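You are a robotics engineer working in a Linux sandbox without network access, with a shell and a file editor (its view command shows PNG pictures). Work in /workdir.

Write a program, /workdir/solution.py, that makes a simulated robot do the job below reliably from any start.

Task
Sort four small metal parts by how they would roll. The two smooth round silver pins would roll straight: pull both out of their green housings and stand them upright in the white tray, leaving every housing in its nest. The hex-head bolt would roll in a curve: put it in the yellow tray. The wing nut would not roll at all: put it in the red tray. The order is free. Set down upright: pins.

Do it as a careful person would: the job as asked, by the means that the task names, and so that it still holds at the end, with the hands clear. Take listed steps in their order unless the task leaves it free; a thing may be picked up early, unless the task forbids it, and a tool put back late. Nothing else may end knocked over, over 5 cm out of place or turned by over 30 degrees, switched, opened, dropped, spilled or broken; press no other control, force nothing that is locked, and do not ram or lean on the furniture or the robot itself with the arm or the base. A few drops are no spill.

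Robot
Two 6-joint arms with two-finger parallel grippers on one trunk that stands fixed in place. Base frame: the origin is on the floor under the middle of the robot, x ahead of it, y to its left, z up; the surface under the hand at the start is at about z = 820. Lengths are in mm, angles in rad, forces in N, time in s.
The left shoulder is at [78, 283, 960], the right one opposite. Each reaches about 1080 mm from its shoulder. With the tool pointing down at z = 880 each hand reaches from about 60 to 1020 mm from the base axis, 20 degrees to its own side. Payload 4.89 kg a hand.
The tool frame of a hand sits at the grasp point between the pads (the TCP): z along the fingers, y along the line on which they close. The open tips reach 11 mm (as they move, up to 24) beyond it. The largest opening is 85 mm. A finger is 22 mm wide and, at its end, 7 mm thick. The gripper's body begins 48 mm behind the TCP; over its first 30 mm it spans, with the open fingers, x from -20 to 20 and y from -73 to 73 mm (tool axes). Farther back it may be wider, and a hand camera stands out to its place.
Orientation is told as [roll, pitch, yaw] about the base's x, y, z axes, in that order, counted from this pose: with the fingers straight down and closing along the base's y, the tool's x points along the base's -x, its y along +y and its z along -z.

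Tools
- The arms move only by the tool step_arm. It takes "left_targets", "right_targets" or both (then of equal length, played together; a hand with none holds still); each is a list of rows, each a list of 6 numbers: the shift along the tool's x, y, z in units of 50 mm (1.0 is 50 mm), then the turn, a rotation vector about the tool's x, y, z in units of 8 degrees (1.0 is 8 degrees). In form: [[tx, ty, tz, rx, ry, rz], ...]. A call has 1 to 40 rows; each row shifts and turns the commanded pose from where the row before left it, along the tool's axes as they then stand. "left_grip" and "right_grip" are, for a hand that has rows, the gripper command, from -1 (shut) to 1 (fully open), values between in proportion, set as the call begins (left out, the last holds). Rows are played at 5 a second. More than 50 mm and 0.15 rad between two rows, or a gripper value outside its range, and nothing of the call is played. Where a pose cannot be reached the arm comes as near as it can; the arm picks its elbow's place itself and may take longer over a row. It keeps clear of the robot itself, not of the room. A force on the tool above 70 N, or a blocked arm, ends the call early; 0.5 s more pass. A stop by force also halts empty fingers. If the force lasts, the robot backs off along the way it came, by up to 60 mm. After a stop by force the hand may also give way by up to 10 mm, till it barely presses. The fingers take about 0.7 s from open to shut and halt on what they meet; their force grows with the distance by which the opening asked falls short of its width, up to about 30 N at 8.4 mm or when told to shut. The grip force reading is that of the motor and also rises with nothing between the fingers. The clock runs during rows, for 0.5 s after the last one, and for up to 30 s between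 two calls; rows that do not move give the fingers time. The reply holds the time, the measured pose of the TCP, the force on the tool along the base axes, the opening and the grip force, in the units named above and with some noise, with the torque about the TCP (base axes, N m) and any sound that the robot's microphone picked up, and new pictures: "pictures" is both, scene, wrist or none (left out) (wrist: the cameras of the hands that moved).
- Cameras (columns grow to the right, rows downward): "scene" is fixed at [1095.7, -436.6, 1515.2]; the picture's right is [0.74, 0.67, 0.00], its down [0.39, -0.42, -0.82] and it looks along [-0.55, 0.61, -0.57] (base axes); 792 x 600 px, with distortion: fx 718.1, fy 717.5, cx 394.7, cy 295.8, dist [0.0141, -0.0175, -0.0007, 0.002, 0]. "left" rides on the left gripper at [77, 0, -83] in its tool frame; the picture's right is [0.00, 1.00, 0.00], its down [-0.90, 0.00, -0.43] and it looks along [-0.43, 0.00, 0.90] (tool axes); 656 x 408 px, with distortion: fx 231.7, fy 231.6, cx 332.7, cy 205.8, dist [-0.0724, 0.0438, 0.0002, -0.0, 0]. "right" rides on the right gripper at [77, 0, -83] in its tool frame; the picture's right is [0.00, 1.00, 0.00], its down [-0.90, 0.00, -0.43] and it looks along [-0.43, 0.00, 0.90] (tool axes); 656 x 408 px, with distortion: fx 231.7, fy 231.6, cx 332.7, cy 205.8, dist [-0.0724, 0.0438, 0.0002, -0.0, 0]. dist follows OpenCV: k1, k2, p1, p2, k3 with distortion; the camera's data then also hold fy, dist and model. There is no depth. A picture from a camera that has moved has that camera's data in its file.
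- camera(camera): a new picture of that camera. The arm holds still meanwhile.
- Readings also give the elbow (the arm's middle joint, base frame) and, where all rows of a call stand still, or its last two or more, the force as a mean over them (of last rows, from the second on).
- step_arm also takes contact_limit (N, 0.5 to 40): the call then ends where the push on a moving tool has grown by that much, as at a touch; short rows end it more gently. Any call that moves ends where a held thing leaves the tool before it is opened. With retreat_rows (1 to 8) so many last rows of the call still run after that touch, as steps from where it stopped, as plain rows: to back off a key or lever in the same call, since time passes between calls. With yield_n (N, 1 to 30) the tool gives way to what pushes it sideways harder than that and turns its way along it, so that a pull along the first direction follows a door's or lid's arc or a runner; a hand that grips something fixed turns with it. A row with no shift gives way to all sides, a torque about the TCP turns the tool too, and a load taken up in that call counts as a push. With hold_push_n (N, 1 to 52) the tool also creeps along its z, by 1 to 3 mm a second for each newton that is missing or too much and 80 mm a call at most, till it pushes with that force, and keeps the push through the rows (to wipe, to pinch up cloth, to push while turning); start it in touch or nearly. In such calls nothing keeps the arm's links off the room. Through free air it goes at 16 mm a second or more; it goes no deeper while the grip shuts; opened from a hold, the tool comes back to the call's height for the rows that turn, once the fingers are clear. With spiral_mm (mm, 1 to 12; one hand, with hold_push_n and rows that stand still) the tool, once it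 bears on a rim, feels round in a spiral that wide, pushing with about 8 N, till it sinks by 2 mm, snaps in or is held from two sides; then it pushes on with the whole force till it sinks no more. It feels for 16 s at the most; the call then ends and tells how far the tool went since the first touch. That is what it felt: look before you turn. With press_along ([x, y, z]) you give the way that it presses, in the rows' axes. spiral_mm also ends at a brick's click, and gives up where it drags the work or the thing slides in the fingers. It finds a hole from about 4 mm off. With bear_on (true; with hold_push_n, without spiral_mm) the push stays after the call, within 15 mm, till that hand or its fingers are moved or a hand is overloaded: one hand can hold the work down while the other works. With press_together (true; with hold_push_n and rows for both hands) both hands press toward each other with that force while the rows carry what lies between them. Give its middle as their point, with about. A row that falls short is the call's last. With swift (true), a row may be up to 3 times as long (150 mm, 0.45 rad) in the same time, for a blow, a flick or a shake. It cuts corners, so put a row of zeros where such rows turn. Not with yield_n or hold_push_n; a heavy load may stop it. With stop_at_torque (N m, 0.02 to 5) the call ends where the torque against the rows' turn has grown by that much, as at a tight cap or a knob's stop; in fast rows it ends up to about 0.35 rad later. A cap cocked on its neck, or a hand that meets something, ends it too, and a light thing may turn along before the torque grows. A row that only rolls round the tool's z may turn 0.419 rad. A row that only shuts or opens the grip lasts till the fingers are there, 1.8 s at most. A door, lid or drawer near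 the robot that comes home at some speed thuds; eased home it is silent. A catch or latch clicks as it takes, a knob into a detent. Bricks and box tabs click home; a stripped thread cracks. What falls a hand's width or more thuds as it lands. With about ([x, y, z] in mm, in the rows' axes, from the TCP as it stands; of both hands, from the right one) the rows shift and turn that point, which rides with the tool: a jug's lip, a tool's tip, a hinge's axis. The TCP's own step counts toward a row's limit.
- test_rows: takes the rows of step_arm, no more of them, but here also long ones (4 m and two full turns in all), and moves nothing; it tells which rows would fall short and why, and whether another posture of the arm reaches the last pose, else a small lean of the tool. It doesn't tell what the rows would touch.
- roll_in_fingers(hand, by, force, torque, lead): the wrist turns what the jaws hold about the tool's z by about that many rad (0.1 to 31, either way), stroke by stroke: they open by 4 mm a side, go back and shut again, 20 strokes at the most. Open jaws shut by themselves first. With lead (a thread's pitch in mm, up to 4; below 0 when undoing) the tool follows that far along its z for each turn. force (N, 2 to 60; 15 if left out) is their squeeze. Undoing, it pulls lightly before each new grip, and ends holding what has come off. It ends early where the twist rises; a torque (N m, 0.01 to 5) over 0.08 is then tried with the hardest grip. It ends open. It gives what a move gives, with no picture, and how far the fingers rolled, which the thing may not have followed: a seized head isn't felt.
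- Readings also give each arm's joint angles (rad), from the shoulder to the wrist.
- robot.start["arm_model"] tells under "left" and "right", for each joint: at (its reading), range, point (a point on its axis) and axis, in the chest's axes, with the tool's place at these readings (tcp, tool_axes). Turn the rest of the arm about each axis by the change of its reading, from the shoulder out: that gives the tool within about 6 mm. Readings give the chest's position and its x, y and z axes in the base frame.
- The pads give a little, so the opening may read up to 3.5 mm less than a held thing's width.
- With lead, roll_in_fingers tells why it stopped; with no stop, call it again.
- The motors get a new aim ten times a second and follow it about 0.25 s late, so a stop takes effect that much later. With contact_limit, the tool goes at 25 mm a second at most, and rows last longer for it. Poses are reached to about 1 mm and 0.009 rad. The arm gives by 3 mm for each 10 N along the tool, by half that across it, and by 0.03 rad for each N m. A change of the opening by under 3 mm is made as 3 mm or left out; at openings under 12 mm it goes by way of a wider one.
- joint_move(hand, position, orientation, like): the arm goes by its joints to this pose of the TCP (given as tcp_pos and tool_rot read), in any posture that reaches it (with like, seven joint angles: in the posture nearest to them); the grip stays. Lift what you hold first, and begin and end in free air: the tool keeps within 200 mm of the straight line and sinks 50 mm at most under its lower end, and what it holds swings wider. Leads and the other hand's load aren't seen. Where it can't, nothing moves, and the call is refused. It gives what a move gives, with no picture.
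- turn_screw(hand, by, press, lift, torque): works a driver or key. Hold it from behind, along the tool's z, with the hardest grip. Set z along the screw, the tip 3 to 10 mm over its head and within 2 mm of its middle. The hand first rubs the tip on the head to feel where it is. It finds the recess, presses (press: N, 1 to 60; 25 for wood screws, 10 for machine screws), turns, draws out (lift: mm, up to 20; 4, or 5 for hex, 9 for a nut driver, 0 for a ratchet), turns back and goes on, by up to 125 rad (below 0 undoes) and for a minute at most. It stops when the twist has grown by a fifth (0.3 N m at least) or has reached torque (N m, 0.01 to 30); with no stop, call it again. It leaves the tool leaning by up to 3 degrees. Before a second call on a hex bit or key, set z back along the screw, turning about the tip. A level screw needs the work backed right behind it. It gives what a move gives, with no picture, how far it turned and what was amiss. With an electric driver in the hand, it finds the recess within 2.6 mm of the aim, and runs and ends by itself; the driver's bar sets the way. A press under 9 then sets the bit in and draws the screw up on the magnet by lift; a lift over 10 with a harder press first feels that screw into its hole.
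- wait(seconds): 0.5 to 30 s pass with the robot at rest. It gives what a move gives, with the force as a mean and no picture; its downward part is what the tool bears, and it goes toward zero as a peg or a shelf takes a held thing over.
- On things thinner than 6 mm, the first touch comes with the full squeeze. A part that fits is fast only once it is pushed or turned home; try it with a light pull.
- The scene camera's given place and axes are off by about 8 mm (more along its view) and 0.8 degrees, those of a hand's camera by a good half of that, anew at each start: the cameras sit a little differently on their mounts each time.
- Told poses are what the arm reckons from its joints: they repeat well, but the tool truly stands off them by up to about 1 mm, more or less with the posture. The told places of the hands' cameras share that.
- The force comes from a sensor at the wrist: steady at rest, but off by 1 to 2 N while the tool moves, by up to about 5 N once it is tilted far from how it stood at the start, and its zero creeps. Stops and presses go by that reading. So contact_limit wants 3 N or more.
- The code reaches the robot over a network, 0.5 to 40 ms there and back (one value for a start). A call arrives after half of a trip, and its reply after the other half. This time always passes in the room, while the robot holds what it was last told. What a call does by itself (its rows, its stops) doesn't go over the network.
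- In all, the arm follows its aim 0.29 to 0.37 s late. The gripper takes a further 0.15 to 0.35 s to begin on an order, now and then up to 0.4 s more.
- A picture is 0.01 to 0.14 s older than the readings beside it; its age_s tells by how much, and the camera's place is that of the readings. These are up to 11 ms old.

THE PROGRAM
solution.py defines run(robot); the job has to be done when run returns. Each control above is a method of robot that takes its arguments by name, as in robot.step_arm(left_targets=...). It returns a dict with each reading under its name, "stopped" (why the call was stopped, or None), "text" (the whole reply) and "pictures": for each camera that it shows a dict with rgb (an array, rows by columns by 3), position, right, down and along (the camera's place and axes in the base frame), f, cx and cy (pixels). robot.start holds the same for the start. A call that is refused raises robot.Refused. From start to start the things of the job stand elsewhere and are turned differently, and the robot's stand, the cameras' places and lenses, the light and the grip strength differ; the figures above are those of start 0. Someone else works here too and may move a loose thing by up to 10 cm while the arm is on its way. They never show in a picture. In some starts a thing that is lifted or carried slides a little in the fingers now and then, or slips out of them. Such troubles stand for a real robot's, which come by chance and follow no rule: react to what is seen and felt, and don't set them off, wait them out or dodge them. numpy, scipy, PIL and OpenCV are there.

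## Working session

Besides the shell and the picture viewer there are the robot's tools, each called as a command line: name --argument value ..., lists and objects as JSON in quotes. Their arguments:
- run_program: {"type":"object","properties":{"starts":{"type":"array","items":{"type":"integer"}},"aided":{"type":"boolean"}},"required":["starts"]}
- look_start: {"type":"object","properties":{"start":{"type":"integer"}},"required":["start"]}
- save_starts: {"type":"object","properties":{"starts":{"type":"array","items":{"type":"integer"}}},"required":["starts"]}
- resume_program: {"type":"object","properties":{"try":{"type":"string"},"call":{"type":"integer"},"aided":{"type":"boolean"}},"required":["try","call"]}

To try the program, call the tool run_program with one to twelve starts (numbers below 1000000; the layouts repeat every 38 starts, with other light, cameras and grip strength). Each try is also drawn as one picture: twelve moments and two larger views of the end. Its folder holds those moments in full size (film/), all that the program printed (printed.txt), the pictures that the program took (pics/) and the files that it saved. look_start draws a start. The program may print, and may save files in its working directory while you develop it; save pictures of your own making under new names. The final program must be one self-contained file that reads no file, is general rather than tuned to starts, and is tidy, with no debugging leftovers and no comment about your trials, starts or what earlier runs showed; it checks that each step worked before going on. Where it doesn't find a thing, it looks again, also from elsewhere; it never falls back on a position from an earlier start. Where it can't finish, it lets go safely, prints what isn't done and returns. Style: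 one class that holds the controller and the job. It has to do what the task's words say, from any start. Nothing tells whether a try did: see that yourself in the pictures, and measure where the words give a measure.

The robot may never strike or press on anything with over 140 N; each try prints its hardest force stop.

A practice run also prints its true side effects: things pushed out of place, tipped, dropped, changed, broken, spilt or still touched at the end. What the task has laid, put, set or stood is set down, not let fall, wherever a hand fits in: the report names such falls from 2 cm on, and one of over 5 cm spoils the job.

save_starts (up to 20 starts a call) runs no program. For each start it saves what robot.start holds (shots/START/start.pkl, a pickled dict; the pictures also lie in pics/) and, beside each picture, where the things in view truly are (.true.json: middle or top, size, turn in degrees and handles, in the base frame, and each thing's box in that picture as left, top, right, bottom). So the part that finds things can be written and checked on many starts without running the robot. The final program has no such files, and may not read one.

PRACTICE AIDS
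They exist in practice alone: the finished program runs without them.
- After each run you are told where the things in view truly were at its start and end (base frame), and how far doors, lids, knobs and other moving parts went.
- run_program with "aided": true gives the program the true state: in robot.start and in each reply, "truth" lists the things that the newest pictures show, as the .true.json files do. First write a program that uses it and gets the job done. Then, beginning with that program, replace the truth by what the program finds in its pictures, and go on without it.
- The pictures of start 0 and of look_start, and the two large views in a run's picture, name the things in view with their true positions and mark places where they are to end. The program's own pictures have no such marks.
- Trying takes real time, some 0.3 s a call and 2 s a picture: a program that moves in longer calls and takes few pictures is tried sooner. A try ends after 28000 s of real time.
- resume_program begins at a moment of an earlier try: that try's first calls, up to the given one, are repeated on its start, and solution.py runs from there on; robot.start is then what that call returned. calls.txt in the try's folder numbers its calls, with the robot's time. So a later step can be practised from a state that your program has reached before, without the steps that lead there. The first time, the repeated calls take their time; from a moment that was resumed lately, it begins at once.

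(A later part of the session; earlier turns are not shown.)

run_program --starts '[41,42,56]' --aided true

```text
start 41: the program ran to its end; ended at 249 s after 165 calls; force stops 0; side effects: short pin tipped; short pin tipped; picture: runs/012_start41/film.png
truly, at the start (base frame, mm): short aluminium pin middle [871.0, 179.0, 911.0], turned -90.0 degrees; pass tray top [590.0, 55.0, 822.0], turned -90.0 degrees; short aluminium pin middle [972.0, 179.0, 911.0], turned -90.0 degrees; bolt middle [411.0, 221.0, 829.0], turned 112.0 degrees; hold tray middle [590.0, 195.0, 837.0], turned -90.0 degrees; wing nut middle [348.0, -23.0, 830.0], turned 110.0 degrees; reject tray middle [590.0, -85.0, 837.0], turned -90.0 degrees; recipe dial middle [555.0, 367.0, 880.0], turned to -45.0 degrees (shut -45.0, open 45.0); beacon switch middle [555.0, 422.0, 880.0], turned to 90.0 degrees (shut 0.0, open 90.0); inspect button middle [555.0, 312.0, 880.0], slid to -0.0 (shut 0.0, open 4.0); camera switch middle [555.0, 475.0, 880.0], turned to 90.0 degrees (shut 0.0, open 90.0); bearing housing middle [772.0, 179.0, 897.0], turned -91.0 degrees; bearing housing middle [906.0, 424.0, 891.0], turned -85.0 degrees; pin block middle [585.0, -225.0, 832.0], turned 0.0 degrees; bearing housing middle [772.0, 99.0, 897.0], turned -90.0 degrees; laptop power plug middle [540.0, -347.0, 865.0], turned 90.0 degrees
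truly, at the end (base frame, mm): short aluminium pin middle [839.0, 24.0, 902.0], turned 175.0 degrees; pass tray top [590.0, 55.0, 822.0], turned -90.0 degrees; short aluminium pin middle [924.0, 80.0, 903.0], turned 32.0 degrees; bolt middle [411.0, 221.0, 829.0], turned 112.0 degrees; hold tray middle [590.0, 195.0, 837.0], turned -90.0 degrees; wing nut middle [348.0, -23.0, 830.0], turned 110.0 degrees; reject tray middle [590.0, -85.0, 837.0], turned -90.0 degrees; bearing housing middle [869.0, 101.0, 897.0], turned -89.0 degrees; bearing housing middle [772.0, 99.0, 897.0], turned -90.0 degrees; bearing housing middle [871.0, 179.0, 897.0], turned -90.0 degrees; bearing housing middle [871.0, 19.0, 897.0], turned -90.0 degrees; bearing housing middle [772.0, 179.0, 897.0], turned -91.0 degrees; bearing housing middle [770.0, 18.0, 897.0], turned -90.0 degrees; bearing housing middle [972.0, 99.0, 897.0], turned -90.0 degrees; bearing housing middle [972.0, 179.0, 897.0], turned -89.0 degrees; bearing housing middle [972.0, 19.0, 897.0], turned -90.0 degrees
truly, parts that move: recipe dial turns from -45 (shut) to 45 (open) degrees: -45 at the start, -45 to -45 on the way, -45 at the end; beacon switch turns from 0 (shut) to 90 (open) degrees: 90 at the start, 90 to 90 on the way, 90 at the end; inspect button slides from 0 (shut) to 4 (open) mm: -0 at the start, -0 to -0 on the way, -0 at the end; camera switch turns from 0 (shut) to 90 (open) degrees: 90 at the start, 90 to 90 on the way, 90 at the end

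start 42: the program ran to its end; ended at 293 s after 184 calls; force stops 0; side effects: short pin tipped; short pin tipped; picture: runs/012_start42/film.png
truly, at the start (base frame, mm): short aluminium pin middle [871.0, 129.0, 911.0], turned -90.0 degrees; pass tray top [590.0, 5.0, 822.0], turned -90.0 degrees; short aluminium pin middle [972.0, 129.0, 911.0], turned -90.0 degrees; bolt middle [422.0, 217.0, 829.0], turned 77.0 degrees; hold tray middle [590.0, 145.0, 837.0], turned -90.0 degrees; wing nut middle [406.0, -18.0, 830.0], turned 120.0 degrees; reject tray middle [590.0, -135.0, 837.0], turned -90.0 degrees; recipe dial middle [555.0, 317.0, 880.0], turned to -45.0 degrees (shut -45.0, open 45.0); inspect button middle [555.0, 262.0, 880.0], slid to -0.0 (shut 0.0, open 4.0); beacon switch middle [555.0, 372.0, 880.0], turned to 90.0 degrees (shut 0.0, open 90.0); pin block middle [585.0, -275.0, 832.0], turned 0.0 degrees; laptop power plug middle [540.0, -397.0, 865.0], turned 90.0 degrees; camera switch middle [555.0, 425.0, 880.0], turned to 90.0 degrees (shut 0.0, open 90.0); bearing housing middle [772.0, -218.0, 898.0], turned -90.0 degrees; bearing housing middle [772.0, -136.0, 898.0], turned -91.0 degrees; bearing housing middle [772.0, -298.0, 898.0], turned -90.0 degrees
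truly, at the end (base frame, mm): short aluminium pin middle [824.0, -7.0, 903.0], turned 150.0 degrees; pass tray top [590.0, 5.0, 822.0], turned -90.0 degrees; short aluminium pin middle [908.0, 26.0, 902.0], turned -164.0 degrees; bolt middle [422.0, 217.0, 829.0], turned 77.0 degrees; hold tray middle [590.0, 145.0, 837.0], turned -90.0 degrees; wing nut middle [406.0, -18.0, 830.0], turned 120.0 degrees; reject tray middle [590.0, -135.0, 837.0], turned -90.0 degrees; bearing housing middle [869.0, 50.0, 897.0], turned -89.0 degrees; bearing housing middle [770.0, 50.0, 897.0], turned -90.0 degrees; bearing housing middle [871.0, 129.0, 897.0], turned -90.0 degrees; bearing housing middle [871.0, -32.0, 897.0], turned -90.0 degrees; bearing housing middle [772.0, 129.0, 897.0], turned -91.0 degrees; bearing housing middle [770.0, -33.0, 897.0], turned -90.0 degrees; bearing housing middle [972.0, 49.0, 897.0], turned -90.0 degrees; bearing housing middle [972.0, -31.0, 897.0], turned -90.0 degrees; bearing housing middle [972.0, 129.0, 897.0], turned -89.0 degrees
truly, parts that move: recipe dial turns from -45 (shut) to 45 (open) degrees: -45 at the start, -45 to -45 on the way, -45 at the end; inspect button slides from 0 (shut) to 4 (open) mm: -0 at the start, -0 to -0 on the way, -0 at the end; beacon switch turns from 0 (shut) to 90 (open) degrees: 90 at the start, 90 to 90 on the way, 90 at the end; camera switch turns from 0 (shut) to 90 (open) degrees: 90 at the start, 90 to 90 on the way, 90 at the end

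start 56: the program crashed; ended at 167 s after 106 calls; force stops 0; side effects: none; picture: runs/012_start56/film.png
truly, at the start (base frame, mm): short aluminium pin middle [921.0, 179.0, 911.0], turned -90.0 degrees; pass tray top [640.0, 55.0, 822.0], turned -90.0 degrees; short aluminium pin middle [1022.0, 179.0, 911.0], turned -90.0 degrees; bolt middle [495.0, 174.0, 829.0], turned 110.0 degrees; hold tray middle [640.0, 195.0, 837.0], turned -90.0 degrees; wing nut middle [444.0, -69.0, 830.0], turned 4.0 degrees; reject tray middle [640.0, -85.0, 837.0], turned -90.0 degrees; beacon switch middle [605.0, 422.0, 880.0], turned to 90.0 degrees (shut 0.0, open 90.0); recipe dial middle [605.0, 367.0, 880.0], turned to -45.0 degrees (shut -45.0, open 45.0); camera switch middle [605.0, 475.0, 880.0], turned to 90.0 degrees (shut 0.0, open 90.0); inspect button middle [605.0, 312.0, 880.0], slid to -0.0 (shut 0.0, open 4.0); laptop power plug middle [590.0, -347.0, 865.0], turned 90.0 degrees; pin block middle [635.0, -225.0, 832.0], turned 0.0 degrees; bearing housing middle [822.0, 179.0, 897.0], turned -91.0 degrees; pass tray middle [640.0, 55.0, 837.0], turned -90.0 degrees
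truly, at the end (base frame, mm): short aluminium pin middle [871.0, 171.0, 914.0], turned -105.0 degrees; pass tray top [640.0, 55.0, 822.0], turned -90.0 degrees; short aluminium pin middle [1022.0, 179.0, 911.0], turned -90.0 degrees; bolt middle [495.0, 174.0, 829.0], turned 110.0 degrees; hold tray middle [640.0, 195.0, 837.0], turned -90.0 degrees; wing nut middle [444.0, -69.0, 830.0], turned 4.0 degrees; reject tray middle [640.0, -85.0, 837.0], turned -90.0 degrees; bearing housing middle [822.0, 179.0, 897.0], turned -91.0 degrees; bearing housing middle [921.0, 179.0, 897.0], turned -90.0 degrees; bearing housing middle [822.0, 99.0, 897.0], turned -90.0 degrees; bearing housing middle [921.0, 99.0, 897.0], turned -90.0 degrees; bearing housing middle [1022.0, 179.0, 897.0], turned -89.0 degrees; bearing housing middle [822.0, 19.0, 897.0], turned -90.0 degrees; bearing housing middle [921.0, 19.0, 897.0], turned -90.0 degrees; bearing housing middle [1022.0, 99.0, 897.0], turned -90.0 degrees; bearing housing middle [1022.0, 19.0, 897.0], turned -90.0 degrees
truly, parts that move: beacon switch turns from 0 (shut) to 90 (open) degrees: 90 at the start, 90 to 90 on the way, 90 at the end; recipe dial turns from -45 (shut) to 45 (open) degrees: -45 at the start, -45 to -45 on the way, -45 at the end; camera switch turns from 0 (shut) to 90 (open) degrees: 90 at the start, 90 to 90 on the way, 90 at the end; inspect button slides from 0 (shut) to 4 (open) mm: -0 at the start, -0 to -0 on the way, -0 at the end
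Traceback (most recent call last):
  File "solution.py", line 1065, in run
    try: JOB(d)
         ~~~^^^
  File "solution.py", line 1088, in JOB
    d.withdraw()
    ~~~~~~~~~~^^
  File "solution.py", line 700, in withdraw
    self.move(at(self.tcp, max(self.tcp[2], CLEAR_Z)), within=30.0)
    ~~~~~~~~~^^^^^^^^^^^^^^^^^^^^^^^^^^^^^^^^^^^^^^^^^^^^^^^^^^^^^^
  File "solution.py", line 651, in move
    raise RuntimeError(self.reading["stopped"])
RuntimeError: stopped in row 1 (left hand): the held thing left the tool; the commanded pose is now the measured one
```

```bash
cd /workdir && for d in runs/012*; do echo $d; grep "^X" $d/log.txt | sed 's/np.float64//g; s/[()]//g; s/\.0//g' | awk '/X ok/{printf "ok%s ",$4; next} /X slip/{print "\n"$0; f=1; next} f{print; f=0}' | cut -c1-200; echo; done
```

```text
runs/012_start41
ok1 ok1 ok0 ok1 ok2 ok1 ok0 ok0 
X slip the fingers are empty from [-48.  81. 914.] to [-50. -80. 943.] step 20 stop [-49.3   4.4 942.4] t 2.6
X state [[-41, 55, 914], -92, 0, [101, 80, 911], -90, 0]
ok2 ok1 ok-1 ok0 
X slip the fingers are empty from [-50.  79. 914.] to [-50. -80. 943.] step 10 stop [-50.  -57.9 942.6] t 4.4
X state [[-32, -75, 902], 175, 90, [101, 80, 911], -90, 0]

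X slip the fingers are empty from [101.  80. 911.] to [ 50. -80. 943.] step 20 stop [ 50.  -80.5 943.6] t 5.9
X state [[-32, -75, 902], 175, 90, [53, -19, 903], 32, 90]

runs/012_start42

X slip the fingers are empty from [  0.  80. 911.] to [-50. -80. 943.] step 20 stop [-49.1 -39.6 946.5] t 5
X state [[-47, -56, 903], 150, 90, [101, 80, 911], -90, 0]
ok4 ok1 ok1 ok-1 ok1 ok0 ok-1 ok1 ok-1 ok0 
X slip the fingers are empty from [ 51.  81. 914.] to [ 50. -80. 943.] step 10 stop [ 50.8 -54.4 942.8] t 4.6
X state [[-47, -56, 903], 150, 90, [46, -24, 914], -82, 0]
ok1 
X slip the fingers are empty from [ 49.  79. 914.] to [ 50. -80. 943.] step 10 stop [ 49.3 -79.9 943.2] t 5.3
X state [[-47, -56, 903], 150, 90, [45, -74, 914], -75, 0]
ok1 ok0 
X slip the fingers are empty from [ 49. -81. 914.] to [ 50.  80. 943.] step 20 stop [ 49.6   4.8 943.6] t 2.6
X state [[-47, -56, 903], 150, 90, [37, -23, 902], -164, 90]

runs/012_start56
ok0 ok0 ok-1 
X slip the fingers are empty from [-49. -80. 914.] to [-50.  80. 943.] step 10 stop [-50.2  67.3 941.7] t 4.8
X state [[-54, 35, 914], -90, 0, [101, 80, 911], -90, 0]

X slip the fingers are empty from [-54.  35. 914.] to [-54.  35. 943.] step 10 stop [-54.3  36.  943.2] t 1.5
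X state [[-57, 33, 914], -87, 0, [101, 80, 911], -90, 0]
ok0 ok0 ok1 ok0 
X slip the fingers are empty from [-51.  80. 914.] to [-51.  80. 943.] step 10 stop [-50.8  80.1 943.6] t 2.8
```

```bash
cd /workdir && ls && wc -l main.py && sed -n 1,420p main.py
```

```text
base0.py
cache.pkl
ds.pkl
ds.py
fing.py
he.pkl
he.py
job_drop.py
job_lane.py
job_probe.py
job_r.py
kin.py
lib.py
log.txt
main.py
main_v1.py
mkds.py
mont.py
pics
runs
shots
show.py
solution.py
start0
t1.py
t10.py
t11.py
t12.py
t13.py
t14.py
t15.py
t16.py
t17.py
t18.py
t19.py
t2.py
t20.py
t21.py
t3.py
t4.py
t5.py
t6.py
t7.py
t8.py
t9.py
tab.py
tail.py
v
vis.py
vis2.py
vis3.py
vis4.py
1025 main.py
"""Sort two pins, a hex bolt and a wing nut into their trays with the left hand and its camera.

Lengths are in mm and angles in rad, in the base frame. A flat pose is (x, y, yaw).
"""
from itertools import product
from types import SimpleNamespace

import cv2
import numpy as np
from scipy.spatial.transform import Rotation

UP = np.array([0.0, 0.0, 1.0])
TOOL_DOWN = np.diag([-1.0, 1.0, -1.0])
FULL_OPENING = 85.0
TOUCH_FORCE = 6.0
ATTEMPTS, ROUNDS = 6, 3

TABLE_Z, CLEAR_Z = 820.0, 980.0
TRAY_HALF = np.array([95.0, 62.5])
TRAY_FLOOR_Z, TRAY_RIM_Z = 824.0, 855.0
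TRAY_COLOURS = ("white", "yellow", "red")
PARTS = {
    "wing nut": SimpleNamespace(tray="red", lengths=(27, 52)),
    "bolt": SimpleNamespace(tray="yellow", lengths=(54, 85)),
}

PIN_COUNT, PIN_RADIUS, PIN_LENGTH = 2, 12.5, 48.0
NESTS = np.array([[x, y, 0.0] for x in (-100, 0, 100) for y in (-80, 0, 80)])
NEST_Z, FLANGE_Z, COLLAR_Z, COLLAR_RADIUS = 887.0, 892.0, 907.0, 19.5
# In the rack's frame: its overhanging top, its base, the control box and the camera post.
FIXTURES = np.array([[[-158, -450, 852], [200, 600, 890]], [[-144, -450, 0], [200, 600, 890]],
                     [[-420, 175, 0], [-260, 420, 892]], [[-171, 301, 0], [-131, 381, 1600]]], float)
SURVEY = ((-170, 30), (-70, -110), (-360, -210), (-480, -40), (-400, 90), (-310, -60))
# The hand leans outward and to the left: it reaches farther and the forearm clears the camera post.
LEAN, HEADING = np.radians([40, 25])
SHOULDER = np.array([60.0, 420.0, 0.0])


# ---------------------------------------------------------------- geometry

def unit(vectors):
    return vectors / (np.linalg.norm(vectors, axis=-1, keepdims=True) + 1e-9)


def at(point, z):
    return np.array([point[0], point[1], z], float)


def flat_distance(a, b):
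    return float(np.hypot(a[0] - b[0], a[1] - b[1]))


def ring(radius, count):
    angles = np.linspace(0, 2 * np.pi, count, endpoint=False)
    return radius * np.c_[np.cos(angles), np.sin(angles), np.zeros(count)]


def place(shape, poses):
    """The points of a shape (n, 3) at each of the flat poses (m, 3), as (m, n, 3)."""
    poses = np.atleast_2d(poses)
    cos, sin = np.cos(poses[:, 2:]), np.sin(poses[:, 2:])
    x = poses[:, :1] + cos * shape[:, 0] - sin * shape[:, 1]
    y = poses[:, 1:2] + sin * shape[:, 0] + cos * shape[:, 1]
    return np.stack([x, y, np.broadcast_to(shape[:, 2], x.shape)], -1)


def seen_from(pose, points):
    """Where points lie, seen from above, in the frame of a flat pose."""
    cos, sin = np.cos(pose[2]), np.sin(pose[2])
    return (np.asarray(points)[..., :2] - pose[:2]) @ [[cos, -sin], [sin, cos]]


def outside_tray(tray, points):
    """How far points lie outside a tray's rim, seen from above; negative inside."""
    return (np.abs(seen_from(tray, points)) - TRAY_HALF).max(-1)


def heading(angle):
    return np.array([np.cos(angle), np.sin(angle), 0.0])


def tool_axes(roll=0.0, pitch=0.0, yaw=0.0):
    return Rotation.from_euler("xyz", [roll, pitch, yaw]).as_matrix() @ TOOL_DOWN


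def tool_angles(axes):
    return Rotation.from_matrix(axes @ TOOL_DOWN).as_euler("xyz")


def leaning_axes(axis=UP, toward=heading(HEADING), lean=LEAN):
    """Tool axes that lean from a pin's axis toward a direction, the camera over the pin's top."""
    x = axis * np.sin(lean) + toward * np.cos(lean)
    z = toward * np.sin(lean) - axis * np.cos(lean)
    return np.stack([x, np.cross(z, x), z], -1)


def poses_between(start, end, step, turn):
    """Tool poses (position, axes) from one to another, at most a step and a turn apart."""
    first, last = tool_angles(start[1]), tool_angles(end[1])
    count = int(np.ceil(max(np.linalg.norm(end[0] - start[0]) / step, np.linalg.norm(last - first) / turn, 1)))
    return list(zip(np.linspace(start[0], end[0], count + 1),
                    (tool_axes(*angles) for angles in np.linspace(first, last, count + 1))))


def rows_through(poses):
    return [[*((b - a) @ axes / 50).tolist(), *(Rotation.from_matrix(axes.T @ then).as_rotvec(True) / 8).tolist()]
            for (a, axes), (b, then) in zip(poses, poses[1:])]


def tip_reach(gap):
    """How far the finger tips stand beyond the TCP; they swing on 55 mm links."""
    return np.sqrt(55.0 ** 2 - (gap / 2 - 7.0) ** 2) - 31.0


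def search(score, start, span, step, rounds=3):
    """Maximise a vectorised score on ever finer grids; gives the best parameters and score."""
    best, span, step = (np.array(v, float) for v in (start, span, step))
    for _ in range(rounds):
        ticks = [np.arange(-round(a / b), round(a / b) + 1) * b for a, b in zip(span, step)]
        trials = best + np.stack(np.meshgrid(*ticks), -1).reshape(-1, len(best))
        values = np.concatenate([score(trials[i:i + 4000]) for i in range(0, len(trials), 4000)])
        best, span, step = trials[values.argmax()], np.minimum(span, step), step / 2
    return best, float(values.max())


# ---------------------------------------------------------------- camera

def blur(image, sigma):
    return cv2.GaussianBlur(image, (0, 0), sigma)


def disc(radius):
    return cv2.getStructuringElement(cv2.MORPH_ELLIPSE, (2 * radius + 1, 2 * radius + 1))


def sample(image, pixels):
    return cv2.remap(image, pixels.astype(np.float32), None, cv2.INTER_LINEAR)


def project(view, points):
    local = (points - view.eye) @ view.frame.T
    flat = local[..., :2] / np.maximum(local[..., 2:], 1.0)
    x, y = flat[..., 0], flat[..., 1]
    k1, k2, p1, p2, k3 = view.dist
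    r2 = np.minimum(x * x + y * y, 4.0)
    bent = flat * (1 + r2 * (k1 + r2 * (k2 + r2 * k3)))[..., None]
    bent[..., 0] += 2 * p1 * x * y + p2 * (r2 + 2 * x * x)
    bent[..., 1] += 2 * p2 * x * y + p1 * (r2 + 2 * y * y)
    return np.clip(bent * view.focal + view.centre, -5000, 5000)


def level_grid(view, centre, half, z, cell):
    """The points of a level grid round a centre, and their pixels."""
    xs, ys = (np.arange(c - h, c + h + cell, cell) for c, h in zip(centre, np.broadcast_to(half, 2)))
    grid = np.stack([*np.meshgrid(xs, ys), np.full((len(ys), len(xs)), z)], -1)
    return grid, project(view, grid)


def make_view(picture, tcp, axes, gap, mount):
    """A hand picture with its corrected camera, where it is clear of the fingers, and its edges."""
    frame = np.array([picture["right"], picture["down"], picture["along"]], float)
    view = SimpleNamespace(
        rgb=np.asarray(picture["rgb"], np.float32),
        eye=np.asarray(picture["position"], float) + mount[:3] @ frame,
        frame=Rotation.from_euler("z", mount[3]).as_matrix() @ frame,
        focal=np.array([picture["f"], picture["fy"]]),
        centre=np.array([picture["cx"], picture["cy"]]),
        dist=np.asarray(picture["dist"], float), tcp=tcp, axes=axes, gap=gap, fresh=None)
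    view.clear = np.ones(view.rgb.shape[:2], np.float32)
    reach, inner = tip_reach(gap), gap / 2 - 1.5
    pad = [(13, y, z) for y in (inner, inner + 18) for z in (reach - 45, reach + 1.5)]
    links = [(20, inner, reach - 42), (20, inner + 34, reach - 42), (20, inner, -70), (20, 76, -70)]
    body = [(22, y, z) for y in (0, 40) for z in (-47, -70)]
    for side in (-1, 1):
        for corners in (pad, links, body):
            box = np.array([[x * face, y * side, z] for x, y, z in corners for face in (-1, 1)])
            hull = cv2.convexHull(project(view, tcp + box @ axes.T).astype(np.int32))
            cv2.fillConvexPoly(view.clear, hull, 0.0)
    view.edges = edge_directions(view.rgb) * view.clear[..., None]
    return view


def edge_directions(rgb):
    """Each pixel's edge as a vector at twice its normal's angle, about 1 long at any contrast."""
    image = blur(np.sqrt(rgb + 20), 0.7)
    dx, dy = cv2.Sobel(image, cv2.CV_32F, 1, 0), cv2.Sobel(image, cv2.CV_32F, 0, 1)
    xx, yy, xy = (blur(product.mean(2), 0.6) for product in (dx * dx, dy * dy, dx * dy))
    power = xx + yy
    scale = 0.5 * power + 0.7 * blur(power, 2.5) + 3 * np.percentile(power, 25) + 1e-6
    return np.dstack([xx - yy, 2 * xy]) / scale[..., None]


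def support_along(field, pixels, directions):
    """How well the lines of a field of edges run along given directions at given pixels."""
    lines, (x, y) = sample(field, pixels), np.moveaxis(unit(directions), -1, 0)
    return lines[..., 0] * (y * y - x * x) - lines[..., 1] * 2 * x * y


def edge_support(view, points, tangents):
    """How well the picture's edges run along an outline, on the mean of its points."""
    pixels = project(view, points)
    return support_along(view.edges, pixels, project(view, points + 0.3 * tangents) - pixels).mean(-1)


def fit_mount(view):
    """The camera's shift and twist on its mount, from the outline of the open finger tips."""
    y = view.gap / 2
    edges = [([10, y + t, 9.5], [0, 0, 1]) for t in np.linspace(1, 6, 10)]
    edges += [([t, y, 11], [0, -1, 0]) for t in np.linspace(-8, 8, 10)]
    edges += [([-11, y, 9.5 - t], [0, -1, 0]) for t in np.linspace(3, 22, 10)]
    points, normals = (np.array(v, float) for v in zip(*edges))
    points, normals = (np.vstack([v, v * [1, -1, 1]]) @ view.axes.T for v in (points, normals))
    points += view.tcp
    local = (points - view.eye) @ view.frame.T
    out = 1.2 * unit(project(view, points + normals) - project(view, points))
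    light = blur(view.rgb.max(2), 0.8)

    def score(mounts):
        turns = Rotation.from_euler("z", mounts[:, 3:]).as_matrix()
        moved = (local - mounts[:, None, :3]) @ turns.transpose(0, 2, 1)
        pixels = project(view, view.eye + moved @ view.frame)
        return np.tanh((sample(light, pixels + out) - sample(light, pixels - out)) / 80).mean(1)

    mount, _ = search(score, [0, 0, 0, 0], [12, 12, 12, 0], [0.8, 0.8, 3, 1], 1)
    return search(score, mount, [0.8, 0.8, 3, 0.02], [0.4, 0.4, 1, 0.01], 5)


# ---------------------------------------------------------------- trays and loose parts

def tint(rgb, colour):
    red, green, blue = np.moveaxis(rgb, -1, 0)
    if colour == "red":
        return red - np.maximum(green, blue)
    return np.minimum(red, green) - blue if colour == "yellow" else rgb.min(-1)


def colour_of(rgb):
    colour = max(("red", "yellow"), key=lambda name: tint(rgb, name))
    return colour if tint(rgb, colour) > 0.3 * rgb.max() else "white"


def tray_outline(grow, z=TRAY_RIM_Z):
    """16 points along each of a tray's four sides, so far outside its rim."""
    (long, short), t = TRAY_HALF + grow, np.linspace(-1, 1, 16)
    sides = [np.c_[t * (long - 15), np.full(16, side * short)] for side in (-1, 1)]
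    sides += [np.c_[np.full(16, side * long), t * (short - 15)] for side in (-1, 1)]
    return np.c_[np.vstack(sides), np.full(64, z)]


def fit_tray(view, colour, guess, hidden=0.0):
    """Fit a tray's rim near a guess; a side that is out of sight scores as given by hidden."""
    shade = blur(tint(view.rgb, colour), 0.6)

    def score(poses):
        inner, outer = (project(view, place(tray_outline(grow), poses)) for grow in (-1.5, 3.0))
        seen = (sample(view.clear, inner) * sample(view.clear, outer)).reshape(-1, 4, 16)
        step = np.tanh((sample(shade, inner) - sample(shade, outer)) / 20).reshape(-1, 4, 16)
        sides = ((step * seen).sum(2) + 2 * hidden) / (seen.sum(2) + 2)
        return np.sort(sides, axis=1) @ [0.3, 0.3, 0.2, 0.2]

    pose, value = search(score, guess, [4, 4, 0.03], [2, 2, 0.015])
    pixels = project(view, place(tray_outline(-35.0, TRAY_FLOOR_Z), pose))
    floor = sample(view.rgb, pixels)[sample(view.clear, pixels) > 0.99]
    return pose, value if len(floor) > 10 and colour_of(np.median(floor, 0)) == colour else 0.0


def find_tray(view, colour):
    """The flat pose of the tray of this colour if its whole rim is in the picture, else None."""
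    cell = 3.0
    grid, pixels = level_grid(view, (560, view.eye[1]), (300, 520), TRAY_RIM_Z, cell)
    shade = sample(blur(tint(view.rgb, colour), 0.6), pixels)
    seen = cv2.erode(sample(view.clear, pixels), disc(2))
    slopes = np.dstack([cv2.Sobel(shade, cv2.CV_32F, *order) / 4 * seen for order in ((1, 0), (0, 1))])
    slopes /= np.linalg.norm(slopes, axis=2, keepdims=True) + 15
    guesses = []
    for yaw in np.radians(np.arange(-90, 90, 3)):
        inner, outer = (place(tray_outline(grow), [0, 0, yaw])[0, :, :2] for grow in (-1.5, 3.0))
        pattern = np.zeros((81, 81, 2), np.float32)
        columns, rows = np.round((inner + outer) / 2 / cell).astype(int).T + 40
        pattern[rows, columns] = inner - outer
        match = cv2.matchTemplate(slopes, pattern, cv2.TM_CCORR)
        for _ in range(3):
            _, value, _, (column, row) = cv2.minMaxLoc(match)
            guesses.append((value, *grid[row + 40, column + 40, :2], yaw))
            cv2.circle(match, (column, row), 12, 0.0, -1)
    fits = [fit_tray(view, colour, guess[1:]) for guess in sorted(guesses, reverse=True)[:20]]
    pose, value = max(fits, key=lambda fit: fit[1])
    return pose if value > 0.68 else None


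def tray_walls(view, tray, grid):
    """Where a tray's rim and outer walls cover a level grid of 1 mm cells."""
    def outline(grow, z):
        corners = np.array([[x, y, 0.0] for x in (-1, 1) for y in (-1, 1)]) * [*(TRAY_HALF + grow), 0]
        rays = place(corners + z * UP, tray)[0] - view.eye
        points = view.eye + rays * (grid[0, 0, 2] - view.eye[2]) / rays[:, 2:] - grid[0, 0]
        return cv2.convexHull(points[:, :2].astype(np.int32))

    rim, foot = outline(0.0, TRAY_RIM_Z), outline(-9.0, TABLE_Z)
    walls = np.zeros(grid.shape[:2], np.uint8)
    cv2.fillConvexPoly(walls, cv2.convexHull(np.vstack([rim, foot])), 1)
    cv2.fillConvexPoly(walls, rim, 0)
    cv2.polylines(walls, [rim], True, 1, 5)
    return cv2.dilate(walls, disc(4)) > 0


def find_islands(view, trays, half):
    """Small things on the bare table or a tray's floor: patches of fine detail in a smooth ground.

    Gives the flat pose of each, its yaw along its length, and that length.
    """
    light = blur(np.sqrt(view.rgb.mean(2) + 20), 0.8)
    detail = blur(np.abs(cv2.Laplacian(light, cv2.CV_32F, ksize=3)), 1.2)
    grid, pixels = level_grid(view, view.tcp[:2], half, TABLE_Z + 9, 1.0)
    detail, light, seen = sample(detail, pixels), sample(light, pixels), sample(view.clear, pixels) > 0.99
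    seen[[0, -1]] = seen[:, [0, -1]] = False
    noise = max(0.03 * np.median(light[seen]), 2.8 * np.percentile(detail[seen], 25))
    smooth = cv2.morphologyEx(((detail < noise) & seen).astype(np.uint8), cv2.MORPH_OPEN, disc(3))
    _, areas, stats, _ = cv2.connectedComponentsWithStats(smooth, connectivity=4)
    ground = areas == 1 + stats[1:, cv2.CC_STAT_AREA].argmax()
    walls = np.zeros_like(seen)
    for tray in trays:
        ground |= (outside_tray(tray, grid) < 0) & (smooth > 0)
        walls |= tray_walls(view, tray, grid)
    islands = []
    for limit in (noise, 1.7 * noise):
        rough = (((detail > limit) & ~walls) | ~seen).astype(np.uint8)
        _, specks, stats, _ = cv2.connectedComponentsWithStats(rough)
        small = (stats[:, 2:4].max(1) < 80) & (stats[:, cv2.CC_STAT_AREA] > 12)
        small[specks[~seen]] = False
        count, groups = cv2.connectedComponents(cv2.dilate(small[specks].astype(np.uint8), disc(3)))
        for label in range(1, count):
            zone = groups == label
            body = zone & small[specks]
            if body.sum() < 200 or np.percentile(detail[body], 90) < 2.7 * noise:
                continue
            shore = (cv2.dilate(zone.astype(np.uint8), disc(4)) > 0) & ~zone
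            points = grid[body][:, :2]
            centre = points.mean(0)
            across, along = np.linalg.eigh(np.cov(points.T))[1].T
            if (ground[shore].sum() > max(0.65 * (shore & ~walls).sum(), 0.3 * shore.sum())
                    and 10 < np.ptp(points @ across) < 35
                    and all(flat_distance(centre, pose) > 25 for pose, _ in islands)):
                yaw = (np.arctan2(along[1], along[0]) + np.pi / 2) % np.pi - np.pi / 2
                islands.append((np.array([*centre, yaw]), np.ptp(points @ along)))
    return islands


# ---------------------------------------------------------------- rack and pins

def green_share(view):
    red, green, blue = np.moveaxis(view.rgb, -1, 0)
    share = np.clip(2.5 * (green - red) / (green + 20), 0, 1) * (green > blue) * view.clear
    return blur(share, 1.0)


def find_rack(view):
    """The flat pose of the middle of the nine green housings, or None."""
    green = green_share(view)
    collars, gaps = ((NESTS[:, None] + ring(radius, 12) + z * UP).reshape(-1, 3)
                     for radius, z in ((16, COLLAR_Z - 2), (42, FLANGE_Z)))

    def score(poses):
        on, off = (sample(green, project(view, place(points, poses))) for points in (collars, gaps))
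        return (on - off).mean(1)

    pose, _ = search(score, [view.eye[0] + 150, view.eye[1], 0], [200, 250, 0], [10, 10, 1], 1)
    pose, value = search(score, pose, [8, 8, 0.04], [2, 2, 0.01])
    return pose if value > 0.72 else None


def fit_top(views, guess, span):
    """Fit the round top of an upright pin near a guess; gives its middle and its support."""
    circle = ring(PIN_RADIUS, 36)
    tangents = unit(np.cross(UP, circle))

    def score(tops):
        return np.min([edge_support(view, tops[:, None] + circle, tangents) for view in views], 0)

    return search(score, guess, [span, span, 0], [1, 1, 1])


def make_pin(centre, axis=UP):
    axis = axis if axis[2] >= 0 else -axis
    upright = axis[2] > 0.95
    return SimpleNamespace(centre=centre, axis=UP if upright else axis, upright=upright)


def pin_rims(centres, axes):
    """Points round both ends and the middle of each pin."""
    side = unit(np.cross(axes, UP) + [1e-3, 0, 0])
    frames = np.stack([side, np.cross(axes, side), axes], -2)
    rims = np.vstack([ring(PIN_RADIUS, 8) + level * PIN_LENGTH * UP for level in (-0.5, 0, 0.5)])
    return centres[..., None, :] + rims @ frames


def pin_outline(eye, centres, axes):
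    """Points on the outline of each pin as it is seen from an eye, and the outline's directions."""
    centre, axis = centres[:, None], axes[:, None]
    axis = axis * np.where((axis * (eye - centre)).sum(-1, keepdims=True) < 0, -1, 1)
    side = unit(np.cross(axis, eye - centre + 1e-3))
    front = np.cross(side, axis)
    points, tangents = [], []
    for end, arc in ((1, np.arange(12) * np.pi / 6), (-1, np.linspace(0.3, np.pi - 0.3, 6))):
        cos, sin = np.cos(arc)[:, None], np.sin(arc)[:, None]
        points.append(centre + end * axis * PIN_LENGTH / 2 + PIN_RADIUS * (side * cos + front * sin))
        tangents.append(front * cos - side * sin)
        points.append(centre + axis * np.linspace(-21, 21, 8)[:, None] + end * PIN_RADIUS * side)
        tangents.append(np.repeat(axis, 8, 1))
    return np.concatenate(points, 1), np.concatenate(tangents, 1)


def hide_rims(view, trays):
    """Blank the trays' rims in a view: they pass for a pin's side, and a falling pin shifts them."""
    for tray in trays:
        corners = np.array([[-1, -1, 0], [-1, 1, 0], [1, 1, 0], [1, -1, 0]]) * [*(TRAY_HALF - 1), 0]
        rim = place(np.linspace(corners, np.roll(corners, -1, 0), 8, axis=1).reshape(-1, 3) + TRAY_RIM_Z * UP, tray)
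        cv2.polylines(view.clear, np.round(project(view, rim)).astype(np.int32), True, 0.0, 5)
    view.edges *= view.clear[..., None]
    return view
```

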